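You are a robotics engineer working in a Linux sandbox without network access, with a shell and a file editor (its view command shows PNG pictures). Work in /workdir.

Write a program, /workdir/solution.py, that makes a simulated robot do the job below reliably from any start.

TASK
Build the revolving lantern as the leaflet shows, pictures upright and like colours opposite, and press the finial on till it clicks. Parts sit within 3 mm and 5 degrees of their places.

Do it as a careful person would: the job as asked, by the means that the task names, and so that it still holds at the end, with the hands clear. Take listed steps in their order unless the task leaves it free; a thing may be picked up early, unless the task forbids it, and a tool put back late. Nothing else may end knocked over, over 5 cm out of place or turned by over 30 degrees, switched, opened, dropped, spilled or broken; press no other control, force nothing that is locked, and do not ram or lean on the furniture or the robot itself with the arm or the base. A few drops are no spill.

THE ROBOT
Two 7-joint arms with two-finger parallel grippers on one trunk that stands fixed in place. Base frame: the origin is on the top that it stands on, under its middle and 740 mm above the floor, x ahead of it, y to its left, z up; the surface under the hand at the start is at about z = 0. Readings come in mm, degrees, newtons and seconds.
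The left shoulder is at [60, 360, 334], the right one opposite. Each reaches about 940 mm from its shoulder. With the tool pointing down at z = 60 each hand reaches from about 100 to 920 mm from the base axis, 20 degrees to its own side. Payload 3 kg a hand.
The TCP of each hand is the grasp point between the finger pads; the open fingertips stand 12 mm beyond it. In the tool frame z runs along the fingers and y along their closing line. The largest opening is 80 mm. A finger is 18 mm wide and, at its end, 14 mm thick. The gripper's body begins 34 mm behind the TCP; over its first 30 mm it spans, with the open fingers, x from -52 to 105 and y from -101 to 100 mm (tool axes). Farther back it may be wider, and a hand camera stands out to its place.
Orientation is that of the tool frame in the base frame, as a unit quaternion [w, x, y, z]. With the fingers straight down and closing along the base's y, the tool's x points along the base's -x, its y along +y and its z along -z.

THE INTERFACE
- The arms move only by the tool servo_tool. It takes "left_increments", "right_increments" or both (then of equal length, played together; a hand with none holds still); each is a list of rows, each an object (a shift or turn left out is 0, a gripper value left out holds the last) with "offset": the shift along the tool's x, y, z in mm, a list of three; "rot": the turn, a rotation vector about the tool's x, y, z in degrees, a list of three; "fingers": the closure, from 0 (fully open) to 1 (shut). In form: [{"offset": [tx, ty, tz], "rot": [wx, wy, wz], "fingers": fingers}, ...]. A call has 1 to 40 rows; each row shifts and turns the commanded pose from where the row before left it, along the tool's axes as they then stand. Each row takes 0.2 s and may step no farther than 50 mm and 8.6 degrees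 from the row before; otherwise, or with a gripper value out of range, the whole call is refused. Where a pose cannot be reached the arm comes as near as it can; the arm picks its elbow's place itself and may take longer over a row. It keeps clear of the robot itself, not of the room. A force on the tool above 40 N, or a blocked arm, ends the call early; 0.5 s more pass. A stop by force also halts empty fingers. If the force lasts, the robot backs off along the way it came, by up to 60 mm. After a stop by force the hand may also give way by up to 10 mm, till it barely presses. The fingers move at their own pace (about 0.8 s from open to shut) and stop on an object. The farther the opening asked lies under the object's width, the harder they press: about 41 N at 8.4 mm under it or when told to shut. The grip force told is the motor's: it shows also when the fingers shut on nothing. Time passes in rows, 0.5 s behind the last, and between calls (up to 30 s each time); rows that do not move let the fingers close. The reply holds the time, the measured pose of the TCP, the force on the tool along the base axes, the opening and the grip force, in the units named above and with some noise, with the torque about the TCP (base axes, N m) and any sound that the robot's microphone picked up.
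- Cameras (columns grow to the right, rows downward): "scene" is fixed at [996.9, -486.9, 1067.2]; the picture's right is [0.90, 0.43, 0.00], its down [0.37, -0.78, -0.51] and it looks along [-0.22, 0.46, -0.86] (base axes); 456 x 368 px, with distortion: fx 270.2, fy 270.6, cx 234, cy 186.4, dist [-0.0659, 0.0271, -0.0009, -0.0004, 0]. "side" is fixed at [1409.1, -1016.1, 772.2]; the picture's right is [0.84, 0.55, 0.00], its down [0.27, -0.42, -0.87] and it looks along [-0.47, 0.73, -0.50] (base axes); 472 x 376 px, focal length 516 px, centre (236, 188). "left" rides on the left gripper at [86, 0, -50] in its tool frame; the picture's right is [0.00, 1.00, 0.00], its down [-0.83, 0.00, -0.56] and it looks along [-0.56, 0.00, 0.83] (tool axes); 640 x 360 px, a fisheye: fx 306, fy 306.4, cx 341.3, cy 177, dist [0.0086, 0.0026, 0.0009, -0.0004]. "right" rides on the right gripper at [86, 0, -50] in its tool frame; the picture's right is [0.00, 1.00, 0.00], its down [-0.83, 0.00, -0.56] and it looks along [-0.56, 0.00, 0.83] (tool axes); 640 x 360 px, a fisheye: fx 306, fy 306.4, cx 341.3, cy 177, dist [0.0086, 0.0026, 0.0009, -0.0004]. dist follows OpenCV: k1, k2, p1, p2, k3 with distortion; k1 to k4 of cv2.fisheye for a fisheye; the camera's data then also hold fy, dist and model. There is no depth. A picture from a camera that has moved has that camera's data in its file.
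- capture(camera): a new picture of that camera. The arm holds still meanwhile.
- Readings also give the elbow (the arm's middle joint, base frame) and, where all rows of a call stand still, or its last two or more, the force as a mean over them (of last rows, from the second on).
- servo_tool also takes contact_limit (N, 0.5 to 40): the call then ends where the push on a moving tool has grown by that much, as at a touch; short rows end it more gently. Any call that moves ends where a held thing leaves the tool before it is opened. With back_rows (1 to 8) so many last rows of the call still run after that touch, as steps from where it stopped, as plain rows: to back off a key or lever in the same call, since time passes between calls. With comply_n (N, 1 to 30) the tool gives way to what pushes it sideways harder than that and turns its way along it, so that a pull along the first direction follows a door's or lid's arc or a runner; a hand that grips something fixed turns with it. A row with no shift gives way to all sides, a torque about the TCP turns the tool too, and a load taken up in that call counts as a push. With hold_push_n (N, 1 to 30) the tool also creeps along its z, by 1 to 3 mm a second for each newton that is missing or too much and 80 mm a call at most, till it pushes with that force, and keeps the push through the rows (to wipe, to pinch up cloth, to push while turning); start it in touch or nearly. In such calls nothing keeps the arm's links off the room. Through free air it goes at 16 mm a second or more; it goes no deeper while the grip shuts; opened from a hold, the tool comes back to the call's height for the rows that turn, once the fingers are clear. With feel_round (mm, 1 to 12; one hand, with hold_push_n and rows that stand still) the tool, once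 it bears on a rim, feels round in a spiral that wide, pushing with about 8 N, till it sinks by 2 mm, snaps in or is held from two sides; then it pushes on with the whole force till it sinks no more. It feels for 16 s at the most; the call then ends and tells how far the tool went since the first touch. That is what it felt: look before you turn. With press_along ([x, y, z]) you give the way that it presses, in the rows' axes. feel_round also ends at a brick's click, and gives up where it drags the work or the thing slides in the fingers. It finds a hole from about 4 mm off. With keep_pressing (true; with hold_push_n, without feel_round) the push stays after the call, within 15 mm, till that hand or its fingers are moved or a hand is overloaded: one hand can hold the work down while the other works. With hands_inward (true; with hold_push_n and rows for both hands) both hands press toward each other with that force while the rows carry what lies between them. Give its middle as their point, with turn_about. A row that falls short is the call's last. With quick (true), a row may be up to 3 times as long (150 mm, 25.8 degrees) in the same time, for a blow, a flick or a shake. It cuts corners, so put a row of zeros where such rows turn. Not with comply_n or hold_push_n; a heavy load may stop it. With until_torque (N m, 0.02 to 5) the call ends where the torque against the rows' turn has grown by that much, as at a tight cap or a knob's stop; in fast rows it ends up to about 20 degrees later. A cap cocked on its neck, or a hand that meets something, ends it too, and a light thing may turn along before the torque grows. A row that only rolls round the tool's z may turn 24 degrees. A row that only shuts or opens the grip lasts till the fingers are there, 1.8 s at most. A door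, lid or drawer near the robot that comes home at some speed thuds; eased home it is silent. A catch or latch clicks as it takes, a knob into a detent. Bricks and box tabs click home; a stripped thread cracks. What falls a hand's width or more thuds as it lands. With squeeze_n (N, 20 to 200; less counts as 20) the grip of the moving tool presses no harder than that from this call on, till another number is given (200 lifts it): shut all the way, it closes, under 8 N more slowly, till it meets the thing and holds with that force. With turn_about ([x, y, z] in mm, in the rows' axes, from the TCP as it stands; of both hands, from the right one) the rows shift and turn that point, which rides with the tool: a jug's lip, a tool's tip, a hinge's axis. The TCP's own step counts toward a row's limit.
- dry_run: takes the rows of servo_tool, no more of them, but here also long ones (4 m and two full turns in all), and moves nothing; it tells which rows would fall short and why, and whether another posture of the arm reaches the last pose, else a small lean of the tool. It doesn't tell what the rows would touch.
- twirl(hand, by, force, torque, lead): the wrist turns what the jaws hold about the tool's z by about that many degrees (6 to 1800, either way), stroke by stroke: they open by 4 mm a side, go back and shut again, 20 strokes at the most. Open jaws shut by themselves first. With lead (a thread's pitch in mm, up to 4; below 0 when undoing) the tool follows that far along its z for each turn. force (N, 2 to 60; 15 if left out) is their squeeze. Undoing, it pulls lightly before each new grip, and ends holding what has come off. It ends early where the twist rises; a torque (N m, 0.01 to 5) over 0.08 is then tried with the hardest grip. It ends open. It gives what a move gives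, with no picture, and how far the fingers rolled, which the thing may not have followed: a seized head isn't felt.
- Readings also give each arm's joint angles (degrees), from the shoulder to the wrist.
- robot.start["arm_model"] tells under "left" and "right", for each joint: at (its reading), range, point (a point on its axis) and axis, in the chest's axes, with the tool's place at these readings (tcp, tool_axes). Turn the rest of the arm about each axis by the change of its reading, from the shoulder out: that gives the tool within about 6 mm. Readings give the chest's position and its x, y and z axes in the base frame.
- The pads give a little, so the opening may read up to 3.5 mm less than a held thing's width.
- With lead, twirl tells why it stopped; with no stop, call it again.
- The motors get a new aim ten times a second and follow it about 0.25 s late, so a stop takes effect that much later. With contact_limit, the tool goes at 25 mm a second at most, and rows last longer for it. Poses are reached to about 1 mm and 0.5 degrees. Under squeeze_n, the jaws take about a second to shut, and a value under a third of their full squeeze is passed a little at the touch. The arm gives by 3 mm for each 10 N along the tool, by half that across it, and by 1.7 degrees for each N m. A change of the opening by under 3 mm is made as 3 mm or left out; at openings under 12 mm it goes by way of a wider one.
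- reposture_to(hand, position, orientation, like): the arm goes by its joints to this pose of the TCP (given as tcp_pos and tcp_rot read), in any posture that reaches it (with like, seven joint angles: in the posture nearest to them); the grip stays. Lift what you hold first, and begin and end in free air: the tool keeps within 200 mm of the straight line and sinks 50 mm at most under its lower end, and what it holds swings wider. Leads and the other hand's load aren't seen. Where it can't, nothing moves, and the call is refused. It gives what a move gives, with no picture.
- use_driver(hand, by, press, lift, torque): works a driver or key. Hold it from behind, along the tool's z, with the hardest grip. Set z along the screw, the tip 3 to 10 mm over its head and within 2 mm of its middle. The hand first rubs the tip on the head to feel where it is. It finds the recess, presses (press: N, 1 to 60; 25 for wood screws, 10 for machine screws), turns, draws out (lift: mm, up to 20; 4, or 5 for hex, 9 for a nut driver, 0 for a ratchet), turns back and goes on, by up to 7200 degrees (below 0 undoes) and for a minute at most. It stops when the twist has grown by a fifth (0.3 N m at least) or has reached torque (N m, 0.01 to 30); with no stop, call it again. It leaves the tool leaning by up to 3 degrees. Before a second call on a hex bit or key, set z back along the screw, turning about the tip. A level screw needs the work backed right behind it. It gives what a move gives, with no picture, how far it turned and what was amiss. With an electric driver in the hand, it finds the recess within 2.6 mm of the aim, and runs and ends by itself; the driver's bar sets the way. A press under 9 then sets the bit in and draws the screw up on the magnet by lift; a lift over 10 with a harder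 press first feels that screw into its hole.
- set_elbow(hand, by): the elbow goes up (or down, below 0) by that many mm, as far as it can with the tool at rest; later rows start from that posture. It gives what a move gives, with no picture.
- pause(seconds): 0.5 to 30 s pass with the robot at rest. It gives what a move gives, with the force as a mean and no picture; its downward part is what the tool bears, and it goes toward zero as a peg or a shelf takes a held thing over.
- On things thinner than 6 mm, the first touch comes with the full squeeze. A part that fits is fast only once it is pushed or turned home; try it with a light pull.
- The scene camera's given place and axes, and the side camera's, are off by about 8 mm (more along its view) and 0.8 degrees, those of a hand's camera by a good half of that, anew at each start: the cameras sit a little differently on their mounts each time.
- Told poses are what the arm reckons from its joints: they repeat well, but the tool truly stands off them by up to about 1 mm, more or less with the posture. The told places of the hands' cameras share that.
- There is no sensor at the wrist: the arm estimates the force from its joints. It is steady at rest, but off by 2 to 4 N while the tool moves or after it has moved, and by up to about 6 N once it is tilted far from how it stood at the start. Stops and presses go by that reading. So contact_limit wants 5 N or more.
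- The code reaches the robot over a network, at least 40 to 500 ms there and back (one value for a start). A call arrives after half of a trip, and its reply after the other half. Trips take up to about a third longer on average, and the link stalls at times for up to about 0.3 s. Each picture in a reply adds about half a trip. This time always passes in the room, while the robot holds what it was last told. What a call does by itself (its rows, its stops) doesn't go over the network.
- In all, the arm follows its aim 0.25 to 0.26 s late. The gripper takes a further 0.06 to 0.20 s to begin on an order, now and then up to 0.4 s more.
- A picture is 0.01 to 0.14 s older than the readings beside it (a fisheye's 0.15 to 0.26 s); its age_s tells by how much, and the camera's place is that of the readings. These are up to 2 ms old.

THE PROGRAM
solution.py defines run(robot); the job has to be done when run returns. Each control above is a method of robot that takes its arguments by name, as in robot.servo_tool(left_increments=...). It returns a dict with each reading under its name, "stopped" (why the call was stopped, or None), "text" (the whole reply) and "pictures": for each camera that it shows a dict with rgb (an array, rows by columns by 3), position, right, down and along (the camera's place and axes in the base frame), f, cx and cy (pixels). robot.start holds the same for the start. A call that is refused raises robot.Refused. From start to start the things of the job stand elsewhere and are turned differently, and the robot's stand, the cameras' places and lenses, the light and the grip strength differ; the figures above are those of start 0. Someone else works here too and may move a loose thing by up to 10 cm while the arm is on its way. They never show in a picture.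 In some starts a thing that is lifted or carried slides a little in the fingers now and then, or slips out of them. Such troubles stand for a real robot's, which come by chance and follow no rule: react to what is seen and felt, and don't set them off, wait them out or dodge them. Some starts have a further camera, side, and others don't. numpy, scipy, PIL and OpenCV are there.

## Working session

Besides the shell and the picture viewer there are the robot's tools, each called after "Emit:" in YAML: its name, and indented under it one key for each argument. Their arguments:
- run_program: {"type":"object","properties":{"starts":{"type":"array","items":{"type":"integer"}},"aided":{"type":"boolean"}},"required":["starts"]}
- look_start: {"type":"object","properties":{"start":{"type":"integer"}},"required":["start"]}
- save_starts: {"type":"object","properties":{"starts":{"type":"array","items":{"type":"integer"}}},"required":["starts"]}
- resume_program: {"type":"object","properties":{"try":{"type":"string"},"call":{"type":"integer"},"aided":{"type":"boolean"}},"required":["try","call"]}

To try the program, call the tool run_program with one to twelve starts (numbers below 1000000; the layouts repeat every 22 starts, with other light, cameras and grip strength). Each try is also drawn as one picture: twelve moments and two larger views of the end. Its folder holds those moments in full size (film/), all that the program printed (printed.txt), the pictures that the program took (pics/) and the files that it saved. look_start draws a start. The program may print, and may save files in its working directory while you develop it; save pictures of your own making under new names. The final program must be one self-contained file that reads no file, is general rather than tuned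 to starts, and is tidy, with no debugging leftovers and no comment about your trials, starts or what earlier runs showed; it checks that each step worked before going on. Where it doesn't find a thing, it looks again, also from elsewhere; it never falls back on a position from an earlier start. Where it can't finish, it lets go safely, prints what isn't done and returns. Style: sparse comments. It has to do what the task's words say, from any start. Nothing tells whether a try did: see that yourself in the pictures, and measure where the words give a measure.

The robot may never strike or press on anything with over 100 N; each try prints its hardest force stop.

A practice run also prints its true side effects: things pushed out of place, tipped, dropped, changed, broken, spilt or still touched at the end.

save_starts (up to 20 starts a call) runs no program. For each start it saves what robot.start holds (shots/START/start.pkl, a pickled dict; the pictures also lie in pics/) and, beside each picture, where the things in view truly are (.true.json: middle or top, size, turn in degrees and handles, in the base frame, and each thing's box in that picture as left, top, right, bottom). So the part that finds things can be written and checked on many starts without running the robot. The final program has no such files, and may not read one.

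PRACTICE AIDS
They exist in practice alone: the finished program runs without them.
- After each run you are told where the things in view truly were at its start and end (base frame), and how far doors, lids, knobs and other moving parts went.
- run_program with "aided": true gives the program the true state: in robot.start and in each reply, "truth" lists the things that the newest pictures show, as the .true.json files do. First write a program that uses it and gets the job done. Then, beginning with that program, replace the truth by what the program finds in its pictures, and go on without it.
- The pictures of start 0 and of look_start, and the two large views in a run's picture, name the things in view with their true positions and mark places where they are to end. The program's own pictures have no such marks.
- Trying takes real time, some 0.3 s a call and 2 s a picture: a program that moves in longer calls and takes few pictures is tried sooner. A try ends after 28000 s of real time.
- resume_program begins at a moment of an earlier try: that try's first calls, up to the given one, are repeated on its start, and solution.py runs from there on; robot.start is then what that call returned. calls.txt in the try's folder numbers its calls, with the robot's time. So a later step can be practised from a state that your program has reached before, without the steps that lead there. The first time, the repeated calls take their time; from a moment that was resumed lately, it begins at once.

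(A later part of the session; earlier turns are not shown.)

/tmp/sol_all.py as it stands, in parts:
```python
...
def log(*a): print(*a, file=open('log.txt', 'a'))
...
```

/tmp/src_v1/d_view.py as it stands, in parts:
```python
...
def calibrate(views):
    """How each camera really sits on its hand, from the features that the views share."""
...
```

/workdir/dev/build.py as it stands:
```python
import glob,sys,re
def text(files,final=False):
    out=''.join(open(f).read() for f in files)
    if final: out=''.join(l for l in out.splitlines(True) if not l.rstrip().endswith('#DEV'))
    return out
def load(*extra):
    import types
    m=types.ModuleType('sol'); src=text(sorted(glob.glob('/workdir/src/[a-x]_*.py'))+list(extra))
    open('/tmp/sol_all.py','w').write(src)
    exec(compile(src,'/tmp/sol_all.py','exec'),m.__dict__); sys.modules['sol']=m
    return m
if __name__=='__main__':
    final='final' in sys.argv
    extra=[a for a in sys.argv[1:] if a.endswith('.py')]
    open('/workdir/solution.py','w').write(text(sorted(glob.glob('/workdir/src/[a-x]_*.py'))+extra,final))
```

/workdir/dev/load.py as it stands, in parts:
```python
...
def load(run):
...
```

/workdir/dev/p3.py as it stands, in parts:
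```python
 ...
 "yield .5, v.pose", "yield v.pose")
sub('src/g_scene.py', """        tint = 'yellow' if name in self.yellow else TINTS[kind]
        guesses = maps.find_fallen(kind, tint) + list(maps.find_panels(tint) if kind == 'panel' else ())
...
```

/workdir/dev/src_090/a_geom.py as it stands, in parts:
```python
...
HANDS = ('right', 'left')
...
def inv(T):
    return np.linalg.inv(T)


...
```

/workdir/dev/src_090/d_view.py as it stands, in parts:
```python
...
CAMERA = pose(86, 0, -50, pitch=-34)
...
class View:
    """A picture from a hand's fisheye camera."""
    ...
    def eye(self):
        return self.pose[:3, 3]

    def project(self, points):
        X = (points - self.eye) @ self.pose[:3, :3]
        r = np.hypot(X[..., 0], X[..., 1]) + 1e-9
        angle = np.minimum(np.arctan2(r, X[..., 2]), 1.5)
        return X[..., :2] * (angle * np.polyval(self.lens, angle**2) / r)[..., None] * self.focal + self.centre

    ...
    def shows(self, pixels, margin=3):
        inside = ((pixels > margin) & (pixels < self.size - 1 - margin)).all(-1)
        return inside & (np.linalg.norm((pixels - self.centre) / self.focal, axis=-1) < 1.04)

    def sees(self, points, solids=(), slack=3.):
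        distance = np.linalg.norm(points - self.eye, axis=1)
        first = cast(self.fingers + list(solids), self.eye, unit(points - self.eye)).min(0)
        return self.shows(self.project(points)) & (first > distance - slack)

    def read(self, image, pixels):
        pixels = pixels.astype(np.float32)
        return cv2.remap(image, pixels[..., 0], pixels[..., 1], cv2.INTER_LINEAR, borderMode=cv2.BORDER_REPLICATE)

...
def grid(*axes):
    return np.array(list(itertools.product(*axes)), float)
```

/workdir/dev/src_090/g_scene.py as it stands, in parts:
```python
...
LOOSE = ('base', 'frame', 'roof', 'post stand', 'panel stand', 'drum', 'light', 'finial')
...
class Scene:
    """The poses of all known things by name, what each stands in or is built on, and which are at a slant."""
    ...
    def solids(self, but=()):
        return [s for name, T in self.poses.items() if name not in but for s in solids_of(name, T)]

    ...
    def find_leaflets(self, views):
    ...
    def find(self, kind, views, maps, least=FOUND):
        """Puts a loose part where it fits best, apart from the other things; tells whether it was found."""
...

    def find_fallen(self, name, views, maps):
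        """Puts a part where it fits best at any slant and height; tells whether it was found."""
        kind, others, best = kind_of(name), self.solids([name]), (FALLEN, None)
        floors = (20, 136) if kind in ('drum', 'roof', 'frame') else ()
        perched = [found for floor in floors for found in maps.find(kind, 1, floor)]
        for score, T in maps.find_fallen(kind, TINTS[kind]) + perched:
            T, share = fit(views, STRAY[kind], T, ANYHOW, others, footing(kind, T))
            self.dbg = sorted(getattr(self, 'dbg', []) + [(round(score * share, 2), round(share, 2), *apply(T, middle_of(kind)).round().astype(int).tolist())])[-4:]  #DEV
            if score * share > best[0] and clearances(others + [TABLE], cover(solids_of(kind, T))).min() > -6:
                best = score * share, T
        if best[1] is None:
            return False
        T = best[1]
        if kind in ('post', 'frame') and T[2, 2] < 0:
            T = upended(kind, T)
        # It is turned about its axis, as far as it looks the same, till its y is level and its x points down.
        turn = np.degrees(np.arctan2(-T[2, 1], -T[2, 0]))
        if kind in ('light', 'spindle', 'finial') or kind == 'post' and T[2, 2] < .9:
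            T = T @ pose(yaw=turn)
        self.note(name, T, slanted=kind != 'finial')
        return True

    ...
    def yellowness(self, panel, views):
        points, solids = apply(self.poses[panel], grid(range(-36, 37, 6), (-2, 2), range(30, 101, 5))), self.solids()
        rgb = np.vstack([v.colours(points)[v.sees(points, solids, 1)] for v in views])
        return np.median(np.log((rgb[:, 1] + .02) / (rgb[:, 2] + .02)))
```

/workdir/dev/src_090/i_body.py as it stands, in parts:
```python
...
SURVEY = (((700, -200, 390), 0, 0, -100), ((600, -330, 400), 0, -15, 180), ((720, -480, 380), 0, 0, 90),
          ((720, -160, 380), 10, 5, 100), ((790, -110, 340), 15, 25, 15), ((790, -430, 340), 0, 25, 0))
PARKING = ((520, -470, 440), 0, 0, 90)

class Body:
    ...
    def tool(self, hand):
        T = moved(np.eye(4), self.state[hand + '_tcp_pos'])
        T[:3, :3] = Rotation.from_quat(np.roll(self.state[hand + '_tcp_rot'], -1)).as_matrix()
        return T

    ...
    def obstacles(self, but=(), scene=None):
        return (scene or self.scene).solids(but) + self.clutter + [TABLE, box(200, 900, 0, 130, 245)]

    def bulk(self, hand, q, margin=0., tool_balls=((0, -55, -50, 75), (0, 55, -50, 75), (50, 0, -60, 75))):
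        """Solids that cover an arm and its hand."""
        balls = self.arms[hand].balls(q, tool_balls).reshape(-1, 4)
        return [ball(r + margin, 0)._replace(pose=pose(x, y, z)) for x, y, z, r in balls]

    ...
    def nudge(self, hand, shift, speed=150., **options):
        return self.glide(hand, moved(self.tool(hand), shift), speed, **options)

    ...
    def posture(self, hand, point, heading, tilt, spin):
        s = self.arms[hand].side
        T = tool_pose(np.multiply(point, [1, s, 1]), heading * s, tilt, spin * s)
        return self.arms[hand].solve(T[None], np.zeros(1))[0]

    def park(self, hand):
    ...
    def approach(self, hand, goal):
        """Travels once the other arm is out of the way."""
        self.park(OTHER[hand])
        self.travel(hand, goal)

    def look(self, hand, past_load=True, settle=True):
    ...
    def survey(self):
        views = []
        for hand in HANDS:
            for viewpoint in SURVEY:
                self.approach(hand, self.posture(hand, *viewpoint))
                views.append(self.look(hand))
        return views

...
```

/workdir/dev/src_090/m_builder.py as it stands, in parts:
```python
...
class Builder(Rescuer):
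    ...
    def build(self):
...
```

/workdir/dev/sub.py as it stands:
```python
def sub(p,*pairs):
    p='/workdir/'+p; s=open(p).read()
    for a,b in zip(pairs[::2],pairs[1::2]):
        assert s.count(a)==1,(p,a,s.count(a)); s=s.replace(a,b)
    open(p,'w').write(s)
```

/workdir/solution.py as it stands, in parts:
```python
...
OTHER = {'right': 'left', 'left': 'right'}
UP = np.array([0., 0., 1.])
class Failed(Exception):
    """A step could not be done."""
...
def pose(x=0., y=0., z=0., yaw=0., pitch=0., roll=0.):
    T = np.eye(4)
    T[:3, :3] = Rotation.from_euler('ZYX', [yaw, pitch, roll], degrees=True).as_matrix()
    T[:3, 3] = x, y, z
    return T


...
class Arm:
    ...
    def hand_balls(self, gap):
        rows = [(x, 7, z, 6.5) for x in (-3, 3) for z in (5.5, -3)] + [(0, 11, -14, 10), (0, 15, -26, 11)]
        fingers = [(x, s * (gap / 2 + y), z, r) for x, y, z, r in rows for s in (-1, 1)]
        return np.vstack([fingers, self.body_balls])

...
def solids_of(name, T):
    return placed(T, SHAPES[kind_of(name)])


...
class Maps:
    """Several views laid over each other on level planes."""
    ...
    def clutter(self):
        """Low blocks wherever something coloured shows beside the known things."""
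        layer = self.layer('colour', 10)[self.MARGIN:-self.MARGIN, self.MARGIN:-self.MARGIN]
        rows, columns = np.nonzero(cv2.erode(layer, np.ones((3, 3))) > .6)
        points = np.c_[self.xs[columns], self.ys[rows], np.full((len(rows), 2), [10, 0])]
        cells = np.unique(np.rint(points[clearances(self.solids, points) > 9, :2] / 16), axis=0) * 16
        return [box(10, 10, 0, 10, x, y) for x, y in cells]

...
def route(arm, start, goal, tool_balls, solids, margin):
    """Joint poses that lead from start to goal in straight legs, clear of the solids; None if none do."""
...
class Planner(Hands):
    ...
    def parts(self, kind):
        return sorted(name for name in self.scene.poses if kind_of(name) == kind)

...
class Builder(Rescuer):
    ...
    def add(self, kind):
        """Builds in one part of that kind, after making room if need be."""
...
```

```bash
cd /workdir; cat dev/hooks.py | head -80; cat dev/t185.py | head -50; sed -n '793,875p' solution.py; cat runs/091_start205/pics/069_left.json
```

```text
import pickle, time, traceback, base64, zlib
np.set_printoptions(precision=2, suppress=True, linewidth=200)
VIEWS, FITS, NCALL, LAST = [], [], [0], [0]
def log(*a): print(*a, file=open('log.txt', 'a'))
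def v6(T): return np.r_[T[:3, 3], rotvec(T[:3, :3])]
_call = Body.call
KNOWN = set()
def call(self, control, **kw):
    r = _call(self, control, **kw); NCALL[0] += 1; LAST[0] = NCALL[0]
    h = kw.get('hand') or ('left' if 'left_increments' in kw else 'right' if 'right_increments' in kw else getattr(self, 'lasthand', 'right'))
    self.lasthand = h
    o = {k: v for k, v in kw.items() if k not in ('hand', 'position', 'orientation', 'like', 'left_increments', 'right_increments', 'seconds')}
    extra = {k: v for k, v in self.state.items() if not k.startswith(('left_', 'right_', 'chest')) and 'joints allow' not in k and not k.startswith('stopped') and k not in ('time_s', 'text', 'stopped', 'pictures', 'truth', 'stops so far')}
    log(f"  [{NCALL[0]} {self.state['time_s']}] {control[:5]} {h[0]} {o or ''} p{self.tool(h)[:3,3]} F{self.force(h)} M{np.array(self.state[h+'_moment'])} g{self.gap(h)} {(r or '')[:75]} {('EXTRA ' + str(extra)) if extra else ''}")
    if 'like' in kw and np.abs(np.array(kw['like']) - self.state[h + '_joint angles']).max() > 6: log('NOTE posture', (np.array(kw['like']) - self.state[h + '_joint angles']).round())
    print(NCALL[0], self.state['text'], file=open('text.txt', 'a'))
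    return r
Body.call = call
_look = Body.look
def look(self, hand, *a, **k):
    v = _look(self, hand, *a, **k); NCALL[0] += 1; v.index = len(VIEWS); VIEWS.append(v)
    for i in range(12, len(VIEWS) - 8):
        if not isinstance(VIEWS[i], dict): VIEWS[i] = slim(VIEWS[i])
    log(f'  view {v.index} {hand}'); return v
Body.look = look
_fit = fit
def fit(views, shape, T, spread, others, pivot=None, *a, **k):
    kind = ([n for n, s in [*SHAPES.items(), *LOOKS.items()] if s is shape] + ['lantern'])[0]
    X, share = _fit(views, shape, T, spread, others, pivot, *a, **k)
    if len(views) < 10 and all(hasattr(v, 'index') for v in views) and (kind != 'leaflet'):
        P = T if pivot is None else pivot
        FITS.append(zlib.compress(pickle.dumps(([v.index for v in views], kind, T, X, share, [tuple(s) for s in others], spread, pivot, [tuple(s) for s in shape])), 1))
        log(f'  fit {len(FITS)-1} {kind} v{[v.index for v in views]} share {share:.2f} d{v6(inv(P) @ X @ inv(T) @ P)} at {X[:3,3]} yaw {yaw_of(X):.1f} lean {lean_of(X):.1f}')
    return X, share
def checkpoint(self, tag):
    d = {k: v for k, v in self.__dict__.items() if k not in ('robot', 'state', 'arms', 'scene')}
    d['loads'] = {h: l and tuple(l) for h, l in self.loads.items()}; d['clutter'] = [tuple(c) for c in self.clutter]
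    pickle.dump((d, self.scene.__dict__, LAST[0]), open(f'cp_{tag}.pkl', 'wb')); log(f'== {tag} call {LAST[0]} t {self.state["time_s"]}')
def restore(self, blob):
    d, sc, NCALL[0] = pickle.loads(zlib.decompress(base64.b64decode(blob)))
    self.__dict__.update(d); self.scene.__dict__.update(sc); self.loads = {h: l and Load(*l) for h, l in d['loads'].items()}
    self.clutter = [Solid(*c) for c in self.clutter]
    if 'yellow' in d: self.scene.yellow = d['yellow']
def slim(v):
    d = dict({k: x for k, x in v.__dict__.items() if k not in ('maps', 'image', 'fingers')}, fingers=[tuple(s) for s in v.fingers], grey=np.median((v.rgb / (v.image + 1e-6)).reshape(-1, 3)[::7], 0))
    d['rgb'] = cv2.imencode('.png', d['rgb'])[1].tobytes(); return d
def dump():
    vs = [v if isinstance(v, dict) else slim(v) for v in VIEWS]
    import resource; log('RSS', resource.getrusage(0).ru_maxrss // 1000, 'cpu', round(time.process_time()))
    fs = FITS
    pickle.dump((vs, fs), open('fits.pkl', 'wb'))
import build,sys
build.load('/workdir/dev/hooks.py')
import sol,time
from sol import *
sol.log=lambda *a: None
class Rob:
    class Refused(Exception): pass
def mk(run,tag):
    r=Rob(); r.start=pickle.load(open(f'/workdir/shots/0/start.pkl','rb')); b=Builder(r)
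    d,sc,n=pickle.load(open(f'/workdir/runs/{run}/cp_{tag}.pkl','rb'))
    b.__dict__.update(d); b.scene.__dict__.update(sc); b.clutter=[Solid(*c) for c in b.clutter]; b.loads=dict.fromkeys(HANDS)
    b.joints=lambda h: b.posture(h,*PARKING)
    return b
if __name__=='__main__':
    b=mk('089_start185','roof0')
    print({n:(T[:3,3].round().tolist(),round(yaw_of(T))) for n,T in b.scene.poses.items() if n.startswith(('leaf','base'))})
    sides=grid(range(0,360,10),range(-55,56,5))
    G=np.array([lying_grip(*s) for s in sides])
    for yaw in (45,135,225,315):
        T=pose(662,-109,0,yaw)@FINIAL_REST
        for roll in (0,-15,15):
          for h in HANDS:
            r=b.reach(h,'finial',[T],HOVER,b.obstacles(['finial']),G@pose(roll=roll)@pose(z=-3*abs(roll)/15))
            k=np.argsort(-r.scores[0])[:3]
            if r.scores.max(): print(yaw,roll,h,[(sides[i].tolist(),round(r.scores[0,i],2)) for i in k if r.scores[0,i]])
# ---------------------------------------------------------------- the cameras' mounts

# Points and directions of the lines where the dark pads meet the white fingers, with the hand wide open.
PAD_EDGES = np.array([[(9, -49, 3.5), (9, 49, 3.5), (0, -49, -4.8), (0, 49, -4.8)], [UP, UP, (1, 0, 0), (1, 0, 0)]])


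def ray_miss(p1, r1, p2, r2):
    """How far two rays pass each other (about in pixels), and how far along each they do."""
    n = np.cross(r1, r2)
    square, apart = dot(n, n) + 1e-12, p2 - p1
    d1, d2 = dot(np.cross(apart, r2), n) / square, dot(np.cross(apart, r1), n) / square
    return 300 * dot(apart, n) / np.sqrt(square) / np.hypot(d1, d2), d1, d2


def shared_features(views, slack):
    """For each feature that two views show: their indices, and its ray in each camera's frame."""
    sift, features = cv2.SIFT_create(contrastThreshold=.015, enable_precise_upscale=True), []
    for v in views:
        points, marks = sift.detectAndCompute(cv2.cvtColor(v.rgb, cv2.COLOR_RGB2GRAY), None)
        small = np.array([p.size < 8 for p in points])
        features.append((v.local_rays(np.array([p.pt for p in points])[small]),
                         np.sqrt(marks / marks.sum(1, keepdims=True))[small]))
    poses, pairs = np.array([v.pose for v in views]), []
    for i, j in itertools.combinations(range(len(views)), 2):
        (a, marks_a), (b, marks_b) = features[i], features[j]
        unlike = np.sqrt(np.maximum(0, 2 - 2 * marks_a @ marks_b.T))
        m, n = np.nonzero(unlike < .6)
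        miss, d1, d2 = ray_miss(poses[i, :3, 3], a[m] @ poses[i, :3, :3].T, poses[j, :3, 3], b[n] @ poses[j, :3, :3].T)
        off = (np.abs(miss) > slack) | (np.minimum(d1, d2) < 120)
        unlike[m[off], n[off]] = 2
        best, (first, second) = unlike.argmin(1), np.partition(unlike, 1, 1)[:, :2].T
        sure = (first < .45) & (first < .75 * second) & (unlike.argmin(0)[best] == np.arange(len(a)))
        pairs += [(i, j, *a[k], *b[best[k]]) for k in np.flatnonzero(sure)]
    pairs = np.array(pairs)
    return (*pairs[:, :2].T.astype(int), pairs[:, 2:5], pairs[:, 5:8])


def pad_rays(views):
    """Rays to the pads' edges, in the frame of one hand's camera."""
    view, (middles, directions) = views[0], PAD_EDGES
    points = middles[:, None] + np.linspace(-5, 5, 7)[:, None] * directions[:, None]
    brightness = np.log(np.median([v.image.mean(2) for v in views], 0) + .05)

    def pixels(p):
        return view.project(apply(view.tool, p))

    shifts = grid(*[np.arange(-5, 5.1, .5)] * 3)[:, None]
    inside, outside = (view.read(brightness, pixels(points.reshape(-1, 3) * [1, k, 1] + shifts)) for k in (.985, 1.015))
    points = points + shifts[np.minimum(outside - inside, .7).sum(1).argmax()]
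    normals = unit(pixels(points + .1 * directions[:, None]) - pixels(points)) @ [[0, 1], [-1, 0]]
    normals *= np.sign(dot(normals, pixels(points * [1, 1.01, 1]) - pixels(points)))[..., None]
    offsets = [np.median([trace(v, p, n, np.full(7, 'dark'), 3)[0] for v in views])
               for p, n in zip(pixels(points), normals)]
    return view.local_rays(pixels(points[:, 3]) + normals[:, 3] * np.c_[offsets])


def calibrate(views, slack, pad_weight):
    """How each camera really sits on its hand, from the features that the views share and from its own fingers."""
    i, j, rays_i, rays_j = shared_features(views, slack)
    told, hands = np.array([v.told for v in views]), [HANDS.index(v.hand) for v in views]
    own = [[v for v in views if v.hand == hand] for hand in HANDS]
    pads = [pad_rays(vs) for vs in own]
    # The unknowns: the two mounts, the error of each view, and a shift of each arm as a whole.
    spread = np.array([[5, 5, 9, .5, .5, .5]] * 2 + [[.3, .3, .3, .04, .04, .04]] * len(views) + [[.8] * 6])

    def misses(x):
        d = x.reshape(-1, 6) * spread
        cameras = [inv(vs[0].tool) @ vs[0].told @ twist(mount) for vs, mount in zip(own, d)]
        at_pads = [ray_miss(T[:3, 3], rays @ T[:3, :3].T, *PAD_EDGES)[0] for T, rays in zip(cameras, pads)]
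        shifts, d = d[-1].reshape(2, 3)[hands], d[hands] + d[2:-1]
        eyes = told[:, :3, 3] + (told[:, :3, :3] @ d[:, :3, None])[..., 0] + shifts
        R = told[:, :3, :3] @ Rotation.from_rotvec(d[:, 3:], degrees=True).as_matrix()
        a, b = np.einsum('nab,nb->na', R[i], rays_i), np.einsum('nab,nb->na', R[j], rays_j)
        return np.r_[np.ravel(at_pads), ray_miss(eyes[i], a, eyes[j], b)[0]]

    x, weights = np.zeros(spread.size), np.r_[np.full(8, pad_weight), np.full(len(i), 6.)]
    for reach in (20, 5, 2.5):
        now = misses(x)
        J = np.array([misses(x + .01 * e) - now for e in np.eye(len(x))]).T / .01
        x += robust_solve(J, -now, weights, x, np.ones(len(x)), reach)
    return {hand: twist(d) for hand, d in zip(HANDS, x.reshape(-1, 6) * spread)}


{"position": [848.5, 117.4, 420.9], "right": [-0.0239, -0.9939, 0.1077], "down": [-0.9838, 0.0426, 0.1745], "along": [-0.1781, -0.1018, -0.9787], "f": 306.0, "cx": 341.3, "cy": 177.0, "fy": 306.4, "dist": [0.0086, 0.0026, 0.0009, -0.0004], "model": "fisheye", "age_s": 0.22}
```

```bash
cd /workdir; cat dev/data.py; cat dev/fv.py | head -40; ls runs | wc -l; ls runs/*/fits.pkl | wc -l; nproc; free -g; cat src/n_run.py; cat dev/x3.py; cat dev/res.py; grep -n "def seek" -A62 solution.py
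```

```text
import glob,os,pickle,numpy as np
from sol import *
def rundir(s): return [d for d in sorted(glob.glob(f'/workdir/runs/0[01][069]_start{s}')) if os.path.exists(d+'/log.pkl')][-1]
CAM=np.eye(4); CAM[:3,3]=86,0,-50
def survey(s,run=None):
    run=run or rundir(s); L=pickle.load(open(run+'/log.pkl','rb')); V=[]
    for tag,h,r in L:
        if not h: continue
        p=r['pictures'][h]
        a=np.radians(34.25); C=CAM.copy(); C[:3,:3]=np.array([[0,1,0],[-np.cos(a),0,-np.sin(a)],[-np.sin(a),0,np.cos(a)]]).T
        v=View(p,h,np.eye(4),80); v=View(p,h,v.told@inv(C),80); V.append(v)
    fn=run+'/M2.pkl'
    if os.path.exists(fn): M=pickle.load(open(fn,'rb'))
    else: M=calibrate(V); pickle.dump(M,open(fn,'wb'))
    g=np.array([128.]*3)
    for v in V: v.pose=v.told@M[v.hand]; g=v.balance(g)
    return V
import build,sys
build.load()
from load import *
from meas import sheet
def draw(v,kind,T,others,scale=3,pad=12,reach=3,full=False,raw=False):
    im=cv2.resize(v.rgb[:,:,::-1],None,fx=scale,fy=scale,interpolation=cv2.INTER_CUBIC)
    P,px,n,pa=visible_outline(v,placed(T,LOOKS[kind] if isinstance(kind,str) else [Solid(*s) for s in kind]),others)
    if len(P) and not raw:
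        off,sure=trace(v,px,n,pa,reach)
        for p,o,s in zip(px,off,sure):
            c=(0,255,0) if s>.4 and abs(o)<1 else (0,255,255) if s>.4 else (255,0,255)
            cv2.circle(im,tuple(np.rint(((p+.5)*scale-.5)*4).astype(int)),4,c,-1,cv2.LINE_AA,2)
    if not full:
        if not len(P): px=v.project(T[:3,3])[None]
        a=np.maximum(px.min(0)-pad,0)*scale; b=(px.max(0)+pad)*scale
        im=im[int(a[1]):int(b[1]),int(a[0]):int(b[0])]
    return np.ascontiguousarray(im[::-1,::-1])
if __name__=='__main__':
    V,F=load(sys.argv[1]); ims=[]; scale=3
    for a in sys.argv[2:]:
        if a[0]=='x': scale=float(a[1:]); continue
        if a[0]=='v': im=np.ascontiguousarray(cv2.resize(V[int(a[1:])].rgb[::-1,::-1,::-1],None,fx=scale,fy=scale,interpolation=cv2.INTER_CUBIC))
        else:
            f=F[int(a.rstrip('ro'))]; im=draw(V[f[0][0 if 'o' in a else -1]],f[1] if f[1] in SHAPES else f[8],f[3],f[5],scale,raw=a[-1]=='r')
        cv2.putText(im,a,(3,14),0,.5,(255,0,0),2); ims.append(im)
    sheet(ims,W=1600)
265
192
2
               total        used        free      shared  buff/cache   available
Mem:               3           0           3           0           0           3
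Swap:              0           0           0


def run(robot):
    builder = Builder(robot)
    try:
        builder.begin()
        builder.build()
        print('The lantern is built.')
    except Failed as failure:
        left = [kind for kind in HANDLING if builder.waiting(kind) or not builder.parts(kind)]
        print(f'Not finished, since {failure}. Not built in: {", ".join(left)}.')
    finally:
        builder.withdraw()
_begin, _run = Builder.begin, run
def begin(self):
    if 'BLOB' in globals(): restore(self, BLOB)
    else:
        _begin(self); checkpoint(self, 'survey')
        log('SCENE', {n: (T[:3, 3].round(1).tolist(), round(yaw_of(T), 1)) for n, T in self.scene.poses.items()}, self.scene.yellow)
Builder.begin = begin
def run(robot):
    try: _run(robot)
    except Exception:
        log(traceback.format_exc()); print('EXC', traceback.format_exc()[-300:])
    dump()
# usage: res.py RUN TAG xfile [call]  -> solution.py that restores the checkpoint
import sys,pickle,zlib,base64,build,glob
run,tag,x=sys.argv[1:4]
d,sc,n=pickle.load(open(f'/workdir/runs/{run}/cp_{tag}.pkl','rb'))
if len(sys.argv)>4: n=int(sys.argv[4])
blob=base64.b64encode(zlib.compress(pickle.dumps((d,sc,n)))).decode()
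open('/workdir/solution.py','w').write(build.text(sorted(glob.glob('/workdir/src/[a-x]_*.py'))+['/workdir/dev/hooks.py']+['/workdir/dev/'+f for f in x.split(',')])+f'\nBLOB = {blob!r}\n')
print('try',run,'call',n)
1652:    def seek(self, name, hand):
1653-        """Finds a thing anew: looks from where the hand is, then from the best points of the survey."""
1654-        kind, scene, last = kind_of(name), self.scene, self.scene.poses[name][:3, 3]
1655-        others = scene.solids([name] + scene.riders(name))
1656-        scene.fallen.discard(name)
1657-
1658-        def remoteness(lookout):
1659-            eye = apply(inv(self.arms[lookout[0]].frames(lookout[1])[0, 7] @ CAMERA), last)
1660-            return np.linalg.norm(eye)**3 / eye[2]**2
1661-
1662-        def around(span, solids):
1663-            return Maps(views, solids, (max(last[0] - span, 460), min(max(last[0], 600) + span, 960)),
1664-                        (last[1] - span, last[1] + span))
1665-
1666-        # What may have toppled has to fit well to pass as upright.
1667-        views, least = [self.look(hand)], 2 * FOUND if kind in TINTS else FOUND
1668-        for hand, q in sorted([(h, self.posture(h, *v)) for h in HANDS for v in SURVEY], key=remoteness)[:6]:
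1669-            self.approach(hand, q)
1670-            views.append(self.look(hand))
1671-            if len(views) < 3:
1672-                continue
1673-            if self.find_seated(name, views):
1674-                return
1675-            if kind in PROBES and scene.find(kind, views, around(50 * len(views), others), least):
1676-                return
1677-        if kind == 'post' and self.find_tipped(name, views):
1678-            return
1679-        find = scene.find_panel if kind == 'panel' else scene.find_fallen
1680-        if kind in TINTS and find(name, views, around(220, scene.solids([name]) + self.clutter)):
1681-            return
1682-        T, share = scene.pinpoint(name, views, scene.poses[name])
1683-        if share < .45 or kind in TINTS:
1684-            raise Lost(f'the {kind} is nowhere to be seen')
1685-        scene.move(name, T)
1686-
1687-    def find_seated(self, name, views):
1688-        """Tells whether a part shows in one of the places where it may belong."""
1689-        kind, scene, best = kind_of(name), self.scene, (.72 if name == 'spindle' else .45, None, None, None)
1690-        for support, seat in self.vacancies(name):
1691-            seat = level(scene.poses[support]) @ seat
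1692-            T, share = scene.pinpoint(name, views, seat)
1693-            best = max(best, (share, T, seat, support), key=lambda b: b[0])
1694-        _, T, seat, support = best
1695-        if support in SEATS:
1696-            scene.note(name, T, support)
1697-        elif support == 'roof' and not self.clicked:
1698-            scene.note(name, T)
1699-        elif support:
1700-            scene.note(name, facing(seat, T, HANDLING[kind].turns), 'base')
1701-            self.check(name, views)
1702-        return bool(support)
1703-
1704-    def find_tipped(self, name, views):
1705-        """Tells whether a post leans in a hole near by; it may have tipped its neighbours as it fell."""
1706-        scene, last = self.scene, self.scene.poses.pop(name)
1707-
1708-        def close(T):
1709-            return np.linalg.norm((T - last)[:2, 3]) < 130
1710-
1711-        for other, T in list(scene.poses.items()):
1712-            standing = kind_of(other) == 'post' and other in scene.carriers
1713-            if standing and close(T) and scene.measure(other, views)[1] < .35:
1714-                scene.find_leaning(other, views, [T])
```

```bash
cd /workdir; cat dev/load.py; cat > dev/g1.py <<'E'
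import build,sys,glob,json
build.load()
from sol import *
from PIL import Image
import pickle
def pics(run):
    V=[]
    for f in sorted(glob.glob(f'/workdir/runs/{run}/pics/*.json')):
        if '/000_' in f or 'true' in f: continue
        p=json.load(open(f)); h=f[:-5].split('_')[-1]; p['rgb']=np.array(Image.open(f[:-5]+'.png').convert('RGB'))
        C=np.eye(4); C[:3,3]=p['position']; C[:3,:3]=np.array([p['right'],p['down'],p['along']]).T
        V.append(View(p,h,C@inv(CAMERA),80))
        if len(V)==12: break
    return V
def table(v):
    t=grid(np.arange(660,930,10),np.arange(-550,450,10),[0])
    return v.read(v.rgb,v.project(t)[None])[0][v.sees(t)].astype(float)
if __name__=='__main__':
    out=[]
    for d in sorted(glob.glob('/workdir/runs/0[5-9]*_start*')):
        run=d.split('/')[-1]
        V=pics(run)
        if len(V)<12 or [v.hand for v in V]!=['right']*6+['left']*6: continue
        for h in HANDS:
            S=[table(v) for v in V if v.hand==h]
            m=np.median(np.vstack(S),0); out.append((np.ptp(m)/m.max(),run,h,m,[int((np.ptp(s,axis=1)<.2*s.max(1)).sum()) for s in S],[len(s) for s in S]))
    out.sort(key=lambda o:-o[0])
    for o in out[:25]: print(round(o[0],3),*o[1:])
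    print(len(out),np.percentile([o[0] for o in out],[50,75,90,95,99]))
E
cd dev; python g1.py
```

```text
import pickle,numpy as np,cv2
from sol import *
def load(run):
    vs,fs=pickle.load(open(f'/workdir/runs/{run}/fits.pkl','rb')); V=[]
    import zlib; fs=[pickle.loads(zlib.decompress(f)) if isinstance(f,bytes) else f for f in fs]
    for d in vs:
        if isinstance(d['rgb'],bytes): d['rgb']=cv2.imdecode(np.frombuffer(d['rgb'],np.uint8),1)
        v=View.__new__(View); v.__dict__.update(d); v.fingers=[Solid(*s) for s in d['fingers']]; v.maps={}; v.slack=0.
        v.image=cv2.GaussianBlur((v.rgb/d['grey']).astype(np.float32),(0,0),.6); V.append(v)
    F=[f[:5]+([Solid(*s) for s in f[5]],)+f[6:] for f in fs]
    return {v.index:v for v in V},F
0.307 091_start205 left [140. 114.  97.] [0, 21, 0, 1, 1, 1] [810, 2635, 2477, 2118, 2700, 1673]
0.238 060_start121 left [105.  89.  80.] [428, 1507, 1411, 1405, 1702, 914] [812, 2625, 2522, 2124, 2700, 1670]
0.229 060_start115 left [118. 102.  91.] [467, 1558, 1446, 1295, 1650, 1028] [811, 2646, 2526, 2121, 2700, 1681]
0.224 090_start194 left [125. 107.  97.] [502, 1655, 1378, 1386, 1745, 924] [812, 2643, 2496, 2118, 2700, 1673]
0.214 087_start177 left [126. 109.  99.] [507, 1566, 1420, 1315, 1658, 981] [811, 2637, 2506, 2118, 2700, 1670]
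0.211 061_start18 right [128. 112. 101.] [865, 1612, 1612, 1020, 1758, 1457] [1227, 2612, 2625, 1774, 2700, 2229]
0.209 090_start196 right [134. 116. 106.] [849, 1733, 1608, 1024, 1667, 1382] [1218, 2620, 2625, 1775, 2700, 2229]
0.203 060_start118 left [138. 121. 110.] [479, 1723, 1473, 1392, 1686, 1010] [812, 2642, 2493, 2121, 2700, 1682]
0.2 058_start20 left [120. 107.  96.] [541, 1698, 1417, 1354, 1723, 1044] [810, 2633, 2494, 2117, 2700, 1680]
0.199 090_start196 left [136. 119. 109.] [548, 1735, 1406, 1340, 1703, 1037] [809, 2650, 2495, 2115, 2700, 1683]
0.199 090_start199 left [136. 117. 109.] [519, 1597, 1461, 1337, 1694, 1008] [808, 2636, 2486, 2118, 2700, 1674]
0.198 060_start115 right [121. 106.  97.] [804, 1577, 1606, 1087, 1629, 1454] [1221, 2620, 2625, 1775, 2700, 2234]
0.197 083_start161 left [132. 118. 106.] [457, 1911, 1609, 1492, 1819, 1128] [814, 2636, 2502, 2116, 2700, 1682]
0.197 082_start149 left [127. 113. 102.] [490, 1662, 1455, 1462, 1799, 1020] [808, 2642, 2523, 2127, 2700, 1669]
0.195 057_start20 left [118. 105.  95.] [540, 1701, 1409, 1358, 1719, 1037] [810, 2634, 2466, 2121, 2700, 1665]
0.195 057_start2 left [113. 101.  91.] [492, 1752, 1562, 1336, 1691, 1041] [811, 2643, 2515, 2122, 2700, 1659]
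0.194 087_start178 left [144. 125. 116.] [491, 1769, 1569, 1369, 1672, 1052] [815, 2626, 2491, 2124, 2700, 1691]
0.193 062_start129 right [150. 133. 121.] [816, 1747, 1762, 1251, 1826, 1509] [1218, 2620, 2627, 1791, 2700, 2226]
0.193 061_start2 left [114. 102.  92.] [493, 1755, 1561, 1342, 1696, 1043] [813, 2643, 2492, 2119, 2700, 1660]
0.19 074_start5 left [121. 105.  98.] [477, 1602, 1498, 1355, 1689, 1047] [812, 2639, 2518, 2120, 2700, 1673]
0.189 059_start93 right [132. 115. 107.] [822, 1596, 1608, 1096, 1648, 1450] [1218, 2611, 2626, 1778, 2700, 2220]
0.189 084_start168 left [127. 112. 103.] [469, 1709, 1516, 1331, 1625, 999] [814, 2641, 2526, 2127, 2700, 1679]
0.187 063_start137 right [139. 122. 113.] [815, 1595, 1604, 1098, 1651, 1463] [1218, 2618, 2625, 1779, 2700, 2220]
0.186 064_start2 left [113. 101.  92.] [492, 1755, 1547, 1334, 1696, 1068] [809, 2632, 2472, 2116, 2700, 1686]
0.186 065_start2 left [113. 102.  92.] [490, 1754, 1563, 1336, 1696, 1048] [810, 2639, 2518, 2123, 2700, 1665]
284 [0.11741728 0.15163636 0.18013576 0.19488151 0.22481831]
```

```bash
cd /workdir; grep -n "unknown" -r src; grep -n "greys\|balance" -r src dev/hooks.py dev/mock.py; grep -n "class Failed" -B2 -A28 src/a_geom.py; grep -n "def survey" -B14 -A40 src/i_body.py; grep -h "^SCENE" runs/0[5-9]*/log.txt | awk '{print gsub(/leaflet#/,"")}' | sort | uniq -c; grep -n "def begin" -A8 src/m_builder.py
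```

```text
src/i_body.py:163:        self.scene.poses['unknown'] = pose()
src/i_body.py:166:        del self.scene.poses['unknown']
src/f_mounts.py:65:    # The unknowns: the two mounts, the error of each view, and a shift of each arm as a whole.
src/c_parts.py:46:    'unknown': [box(260, 1200, 0, 270, 700)],
src/i_body.py:21:        self.greys = {hand: np.full(3, 128.) for hand in HANDS}
src/i_body.py:146:        self.greys[hand] = view.balance(self.greys[hand])
src/d_view.py:106:    def balance(self, grey):
13-
14-
15:class Failed(Exception):
16-    """A step could not be done."""
17-
18-
19-class Refusal(Failed):
20-    """The robot would not make a move."""
21-
22-
23-class NoWay(Failed):
24-    """No clear way leads to a pose."""
25-
26-
27-class Lost(Failed):
28-    """A thing was searched for in vain."""
29-
30-
31-class Missing(Failed):
32-    """A thing is not where it should be."""
33-
34-    def __init__(self, name, how='is not where it was'):
35-        super().__init__(f'the {kind_of(name)} {how}')
36-        self.name = name
37-
38-
39-# ---------------------------------------------------------------- poses
40-
41-def pose(x=0., y=0., z=0., yaw=0., pitch=0., roll=0.):
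42-    T = np.eye(4)
43-    T[:3, :3] = Rotation.from_euler('ZYX', [yaw, pitch, roll], degrees=True).as_matrix()
137-        """Travels once the other arm is out of the way."""
138-        self.park(OTHER[hand])
139-        self.travel(hand, goal)
140-
141-    def look(self, hand, past_load=True, settle=True):
142-        if settle:
143-            self.call('pause', seconds=.5)
144-        view = View(self.robot.capture(camera=hand)['pictures'][hand], hand, self.tool(hand), self.gap(hand))
145-        view.pose = view.told @ self.mounts[hand]
146-        self.greys[hand] = view.balance(self.greys[hand])
147-        if past_load and self.loads[hand]:
148-            view.fingers += solids_of(self.loads[hand].name, self.held(hand))
149-        return view
150-
151:    def survey(self):
152-        views = []
153-        for hand in HANDS:
154-            for viewpoint in SURVEY:
155-                self.approach(hand, self.posture(hand, *viewpoint))
156-                views.append(self.look(hand))
157-        return views
158-
159-    def get_bearings(self):
160-        """Rises clear of the table, looks it over, sets the cameras' mounts right and finds all parts."""
161-        for hand in HANDS:
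162-            self.nudge(hand, UP * max(0, 420 - self.tool(hand)[2, 3]), 220, gap=80)
163-        self.scene.poses['unknown'] = pose()
164-        self.park('right')
165-        views = self.survey()
166-        del self.scene.poses['unknown']
167-        # The pads are looked for only once the mounts are roughly known.
168-        for slack, pad_weight in ((16, 0), (8, 100)):
169-            self.mounts = calibrate(views, slack, pad_weight)
170-            for v in views:
171-                v.pose = v.told @ self.mounts[v.hand]
172-        self.scene.find_leaflets(views)
173-        for kind in LOOSE:
174-            if kind in ('base', 'finial'):
175-                maps = Maps(views, self.scene.solids(), y_range=(-680, 640))
176-            if not self.scene.find(kind, views, maps):
177-                raise Failed(f'the {kind} is nowhere to be seen')
178-        self.clutter = Maps(views, self.scene.solids(), (500, 920), (-560, 560)).clutter()
179-        return views
    110 2
      1 3
253:    def begin(self):
254-        views = self.get_bearings()
255-        self.homes = dict(self.scene.poses)
256-        self.scene.yellow = set(sorted(self.parts('panel'), key=lambda panel: self.scene.yellowness(panel, views))[2:])
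257-
258-    def build(self):
259-        for kind in HANDLING:
260-            if kind != 'finial' and self.waiting(kind):
261-                self.persist(self.lay_out_finial)
```

```bash
cd /workdir/dev; cat > g2.py <<'E'
import build,sys,glob
build.load()
from load import *
from g1 import table
for run in sys.argv[1:]:
    V,F=load(run); V=[V[i] for i in sorted(V)]
    for h in HANDS:
        vs=[v for v in V if v.hand==h]; S=[table(v) for v in vs]
        g0=np.median(np.vstack(S[:6]),0); old=np.full(3,128.); new=g0; D=[];C=[]; n=[0,0]
        for s in S:
            a=s[np.ptp(s,axis=1)<.2*s.max(1)] if len(s) else s
            if len(a)>150: old=np.median(a,0); n[0]+=1
            r=s/new; b=s[np.ptp(r,axis=1)<.15*r.max(1)] if len(s) else s
            if len(b)>150: new=np.median(b,0); n[1]+=1
            d=np.log(new/old); D.append([d[1],d[0]-d[1],d[2]-d[1]]); d=np.log(new/g0); C.append([d[1],d[0]-d[1],d[2]-d[1]])
        D=np.array(D);C=np.array(C)
        print(run,h,g0,len(S),n,'new-old mean',D.mean(0).round(3),'max',np.abs(D).max(0).round(3),'| vs survey min',C.min(0).round(2),'max',C.max(0).round(2))
E
python g2.py 090_start19{3,4,6,7,9} 060_start121 060_start115 087_start177 089_start186 089_start187
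```

```text
090_start193 right [122. 117. 112.] 70 [66, 66] new-old mean [ 0.001 -0.001  0.   ] max [0.011 0.011 0.009] | vs survey min [-0.22 -0.07 -0.01] max [ 0.23 -0.04  0.03]
090_start193 left [143. 132. 125.] 87 [86, 86] new-old mean [ 0.001 -0.     0.   ] max [0.013 0.013 0.008] | vs survey min [-0.14 -0.07  0.01] max [ 0.23 -0.05  0.03]
090_start194 right [133. 117. 110.] 69 [67, 67] new-old mean [-0.001  0.001  0.   ] max [0.009 0.016 0.009] | vs survey min [-0.18 -0.11 -0.01] max [ 0.25 -0.08  0.04]
090_start194 left [125. 108.  97.] 88 [83, 83] new-old mean [-0.002  0.001  0.001] max [0.024 0.016 0.01 ] | vs survey min [-0.09 -0.12  0.03] max [ 0.27 -0.07  0.07]
090_start196 right [134. 116. 107.] 79 [79, 79] new-old mean [-0.004  0.002 -0.001] max [0.018 0.015 0.009] | vs survey min [-0.18 -0.11 -0.01] max [ 0.24 -0.07  0.02]
090_start196 left [136. 119. 109.] 92 [85, 85] new-old mean [-0.001  0.    -0.   ] max [0.015 0.011 0.008] | vs survey min [-0.07 -0.12  0.01] max [ 0.25 -0.1   0.04]
090_start197 right [137. 129. 123.] 87 [83, 83] new-old mean [ 0.004 -0.001 -0.001] max [0.024 0.026 0.016] | vs survey min [-0.2  -0.1  -0.01] max [ 0.2  -0.05  0.03]
090_start197 left [119. 108. 101.] 100 [99, 99] new-old mean [ 0.002 -0.     0.   ] max [0.076 0.013 0.025] | vs survey min [-0.14 -0.11  0.01] max [ 0.27 -0.07  0.04]
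090_start199 right [119. 108. 100.] 69 [59, 59] new-old mean [-0.001 -0.    -0.001] max [0.03  0.009 0.046] | vs survey min [-0.06 -0.1  -0.04] max [ 0.22 -0.05  0.02]
090_start199 left [136. 116. 109.] 80 [80, 80] new-old mean [-0. -0. -0.] max [0.068 0.011 0.013] | vs survey min [-0.03 -0.13  0.01] max [ 0.25 -0.11  0.05]
060_start121 right [119. 111. 105.] 73 [69, 69] new-old mean [0.001 0.    0.   ] max [0.01  0.01  0.011] | vs survey min [-0.23 -0.08 -0.  ] max [ 0.17 -0.05  0.03]
060_start121 left [105.  90.  80.] 84 [84, 84] new-old mean [-0.003  0.001 -0.   ] max [0.037 0.012 0.013] | vs survey min [-0.14 -0.09  0.01] max [ 0.28 -0.06  0.04]
060_start115 right [121. 106.  98.] 79 [70, 70] new-old mean [-0.001  0.001 -0.   ] max [0.009 0.01  0.011] | vs survey min [-0.12 -0.11 -0.01] max [ 0.26 -0.08  0.02]
060_start115 left [118. 102.  91.] 76 [74, 74] new-old mean [-0.002  0.001 -0.001] max [0.062 0.018 0.02 ] | vs survey min [ 0.   -0.12  0.01] max [ 0.32 -0.09  0.05]
087_start177 right [135. 123. 118.] 83 [78, 78] new-old mean [ 0.001 -0.001  0.001] max [0.015 0.009 0.01 ] | vs survey min [-0.15 -0.12 -0.03] max [ 0.24 -0.07  0.02]
087_start177 left [126. 110.  99.] 89 [87, 87] new-old mean [-0.002  0.    -0.   ] max [0.165 0.008 0.017] | vs survey min [-0.14 -0.14  0.03] max [ 0.34 -0.11  0.06]
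089_start186 right [124. 115. 108.] 78 [73, 73] new-old mean [-0.  0.  0.] max [0.004 0.008 0.004] | vs survey min [-0.19 -0.08  0.  ] max [ 0.23 -0.04  0.03]
089_start186 left [130. 120. 111.] 87 [85, 85] new-old mean [0. 0. 0.] max [0.008 0.008 0.009] | vs survey min [-0.22 -0.07  0.01] max [ 0.22 -0.06  0.04]
089_start187 right [128. 118. 111.] 87 [83, 83] new-old mean [ 0.001 -0.    -0.   ] max [0.009 0.009 0.009] | vs survey min [-0.13 -0.08 -0.  ] max [ 0.24 -0.05  0.03]
089_start187 left [142. 134. 129.] 99 [98, 97] new-old mean [ 0.001 -0.001  0.001] max [0.057 0.009 0.011] | vs survey min [-0.22 -0.09  0.01] max [ 0.28 -0.07  0.04]
```

```bash
cd /workdir; cp solution.py dev/final_091.py; cat > /tmp/ed.py <<'E'
from sub import sub
sub('src/d_view.py', '''    def balance(self, grey):
        """Scales the colours by the table's grey, or by the one given if too little of the table shows."""
        table = grid(np.arange(660, 930, 10), np.arange(-550, 450, 10), [0])
        pixels = self.project(table)
        seen = self.read(self.rgb, pixels[None])[0][self.sees(table)].astype(float)
        seen = seen[np.ptp(seen, axis=1) < .2 * seen.max(1)]
''', '''    def table_colours(self):
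        table = grid(np.arange(660, 930, 10), np.arange(-550, 450, 10), [0])
        return self.read(self.rgb, self.project(table)[None])[0][self.sees(table)].astype(float)

    def balance(self, grey):
        """Scales the colours by the table's grey: the one that shows of about the given hue, else the given one."""
        seen = self.table_colours()
        seen = seen[np.ptp(seen / grey, axis=1) < .15 * (seen / grey).max(1)]
''')
sub('src/i_body.py', '''    def survey(self):
        views = []
        for hand in HANDS:
            for viewpoint in SURVEY:
                self.approach(hand, self.posture(hand, *viewpoint))
                views.append(self.look(hand))
        return views

    def get_bearings(self):
        """Rises clear of the table, looks it over, sets the cameras' mounts right and finds all parts."""
        for hand in HANDS:
            self.nudge(hand, UP * max(0, 420 - self.tool(hand)[2, 3]), 220, gap=80)
        self.scene.poses['unknown'] = pose()
        self.park('right')
        views = self.survey()
        del self.scene.poses['unknown']
        # The pads are looked for only once the mounts are roughly known.
        for slack, pad_weight in ((16, 0), (8, 100)):
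            self.mounts = calibrate(views, slack, pad_weight)
            for v in views:
                v.pose = v.told @ self.mounts[v.hand]
        self.scene.find_leaflets(views)
        for kind in LOOSE:
            if kind in ('base', 'finial'):
                maps = Maps(views, self.scene.solids(), y_range=(-680, 640))
            if not self.scene.find(kind, views, maps):
                raise Failed(f'the {kind} is nowhere to be seen')
        self.clutter = Maps(views, self.scene.solids(), (500, 920), (-560, 560)).clutter()
        return views
''', '''    def survey(self, shift):
        views = []
        for hand in HANDS:
            for point, *turns in SURVEY:
                self.approach(hand, self.posture(hand, np.add(point, shift), *turns))
                views.append(self.look(hand))
        return views

    def adjust_cameras(self, views):
        """Finds each camera's colour cast and how it sits on its hand, and corrects the views by these."""
        for hand in HANDS:
            seen = np.vstack([v.table_colours() for v in views if v.hand == hand]) + 1
            self.greys[hand] = np.median(seen / seen[:, 1:2], 0) * np.median(seen[:, 1])
        for v in views:
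            self.greys[v.hand] = v.balance(self.greys[v.hand])
        # The pads are looked for only once the mounts are roughly known.
        for slack, pad_weight in ((16, 0), (8, 100)):
            self.mounts = calibrate(views, slack, pad_weight)
            for v in views:
                v.pose = v.told @ self.mounts[v.hand]

    def get_bearings(self):
        """Rises clear of the table and looks it over; if a thing does not show, again from other points."""
        for hand in HANDS:
            self.nudge(hand, UP * max(0, 420 - self.tool(hand)[2, 3]), 220, gap=80)
        self.scene.poses['unknown'] = pose()
        self.park('right')
        for shift in SURVEY_SHIFTS:
            views, scene = self.survey(shift), Scene()
            self.adjust_cameras(views)
            missing = scene.find_all(views)
            if not missing:
                self.scene, self.clutter = scene, Maps(views, scene.solids(), (500, 920), (-560, 560)).clutter()
                return views
        raise Failed(f'the {missing} is nowhere to be seen')
''', '''PARKING = (''', '''SURVEY_SHIFTS = ((0, 0, 0), (-30, 50, 15), (-30, -50, 0))
PARKING = (''')
sub('src/i_body.py','point, *turns in SURVEY','point, *angles in SURVEY','shift), *turns))','shift), *angles))')
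sub('src/g_scene.py', '''    def find_fallen(self, name, views, maps):
''', '''    def find_all(self, views):
        """Finds the leaflets and the loose parts; returns the first kind that does not show, if any."""
        if not self.find_leaflets(views):
            return 'leaflet'
        for kind in LOOSE:
            if kind in ('base', 'finial'):
                maps = Maps(views, self.solids(), y_range=(-680, 640))
            if not self.find(kind, views, maps):
                return kind

    def find_fallen(self, name, views, maps):
''')
E
PYTHONPATH=dev python /tmp/ed.py; cd dev; cat > g3.py <<'E'
import build,sys,glob,time
build.load()
from g1 import *
class Rob:
    class Refused(Exception): pass
def body():
    r=Rob(); r.start=pickle.load(open('/workdir/shots/0/start.pkl','rb')); return Builder(r)
if __name__=='__main__':
    b=body()
    for sh in SURVEY_SHIFTS:
        for h in HANDS:
            qs=[b.posture(h,np.add(p,sh),*a) for p,*a in SURVEY]; q0=b.posture(h,*PARKING); o=[]
            sol_=solids_of('unknown',pose())+b.obstacles()+b.bulk(OTHER[h],b.posture(OTHER[h],*PARKING))
            for q in qs+[q0]:
                L=None if np.isnan(q).any() else route(b.arms[h],q0,q,b.arms[h].hand_balls(80),sol_,25)
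                o.append(L and len(L)); q0=q
            print(sh,h,o)
    for run in sys.argv[1:]:
        b=body(); V=pics(run); t=time.time(); b.adjust_cameras(V); s=Scene(); m=s.find_all(V)
        print(run,b.greys,'missing',m,round(time.time()-t),{n:T[:3,3].round().tolist() for n,T in s.poses.items() if n in LOOSE or 'leaf' in n},[round(s.yellowness(p,V),2) for p in s.poses if p.startswith('panel#')])
E
python g3.py 091_start205 060_start121
```

```text
(0, 0, 0) right [2, 2, 2, 2, 2, 2, 2]
(0, 0, 0) left [2, 2, 2, 2, 2, 2, 2]
(-30, 50, 15) right [2, 2, 2, 2, 2, 2, 2]
(-30, 50, 15) left [2, 2, 2, 2, 2, 2, 2]
(-30, -50, 0) right [2, 2, 2, 2, 2, 2, 2]
(-30, -50, 0) left [2, 2, 2, 2, 2, 2, 2]
091_start205 {'right': array([169., 171., 167.]), 'left': array([137., 115.,  99.])} missing None 17 {'leaflet#0': [540.0, -445.0, 0.0], 'leaflet#1': [559.0, 284.0, 0.0], 'base': [584.0, -94.0, 0.0], 'frame': [752.0, -462.0, 13.0], 'roof': [751.0, -154.0, 0.0], 'post stand': [703.0, 127.0, 0.0], 'panel stand': [820.0, 312.0, 0.0], 'drum': [914.0, -149.0, 0.0], 'light': [892.0, 123.0, 0.0], 'finial': [764.0, 6.0, 13.0]} [np.float32(0.32), np.float32(0.06), np.float32(0.48), np.float32(-0.07)]
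060_start121 {'right': array([123., 123., 119.]), 'left': array([107.,  99.,  90.])} missing None 21 {'leaflet#0': [550.0, -316.0, 0.0], 'leaflet#1': [560.0, 385.0, 0.0], 'base': [702.0, -3.0, 0.0], 'frame': [795.0, -474.0, 8.0], 'roof': [750.0, -184.0, 0.0], 'post stand': [771.0, 236.0, 0.0], 'panel stand': [779.0, 405.0, 0.0], 'drum': [887.0, 292.0, 0.0], 'light': [894.0, 178.0, 0.0], 'finial': [586.0, 99.0, 13.0]} [np.float32(0.51), np.float32(0.03), np.float32(0.53), np.float32(-0.05)]
```

```bash
cd /workdir/dev; cat > g4.py <<'E'
from g3 import *
out=[]
for d in sorted(glob.glob('/workdir/runs/0[5-9]*_start*')):
    run=d.split('/')[-1]; V=pics(run)
    if len(V)<12 or [v.hand for v in V]!=['right']*6+['left']*6: continue
    for h in HANDS:
        seen=np.vstack([v.table_colours() for v in V if v.hand==h])+1
        g=np.median(seen/seen[:,1:2],0)*np.median(seen[:,1]); out.append((g[1],g[0]/g[1],g[2]/g[1],run,h))
A=np.array([o[:3] for o in out]); np.set_printoptions(precision=2,suppress=True)
print(np.percentile(A,[0,1,5,50,95,99,100],axis=0))
for k in range(3):
    s=sorted(out,key=lambda o:o[k]); print([(round(o[k],2),o[3],o[4]) for o in s[:3]+s[-3:]])
E
python g4.py
```

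```text
[[ 90.     0.88   0.87]
 [ 96.49   0.93   0.92]
 [103.15   0.96   0.93]
 [118.     1.     0.96]
 [135.     1.04   1.  ]
 [144.34   1.07   1.02]
 [163.     1.18   1.04]]
[(np.float64(90.0), '060_start121', 'left'), (np.float64(92.0), '061_start13', 'left'), (np.float64(94.0), '060_start116', 'right'), (np.float64(146.0), '059_start81', 'left'), (np.float64(147.0), '059_start86', 'right'), (np.float64(163.0), '091_start205', 'right')]
[(np.float64(0.88), '087_start180', 'left'), (np.float64(0.93), '089_start190', 'left'), (np.float64(0.93), '063_start135', 'left'), (np.float64(1.08), '083_start161', 'left'), (np.float64(1.09), '060_start121', 'left'), (np.float64(1.18), '091_start205', 'left')]
[(np.float64(0.87), '091_start205', 'left'), (np.float64(0.9), '083_start161', 'left'), (np.float64(0.91), '060_start121', 'left'), (np.float64(1.02), '058_start4', 'left'), (np.float64(1.02), '074_start4', 'left'), (np.float64(1.04), '087_start180', 'left')]
```

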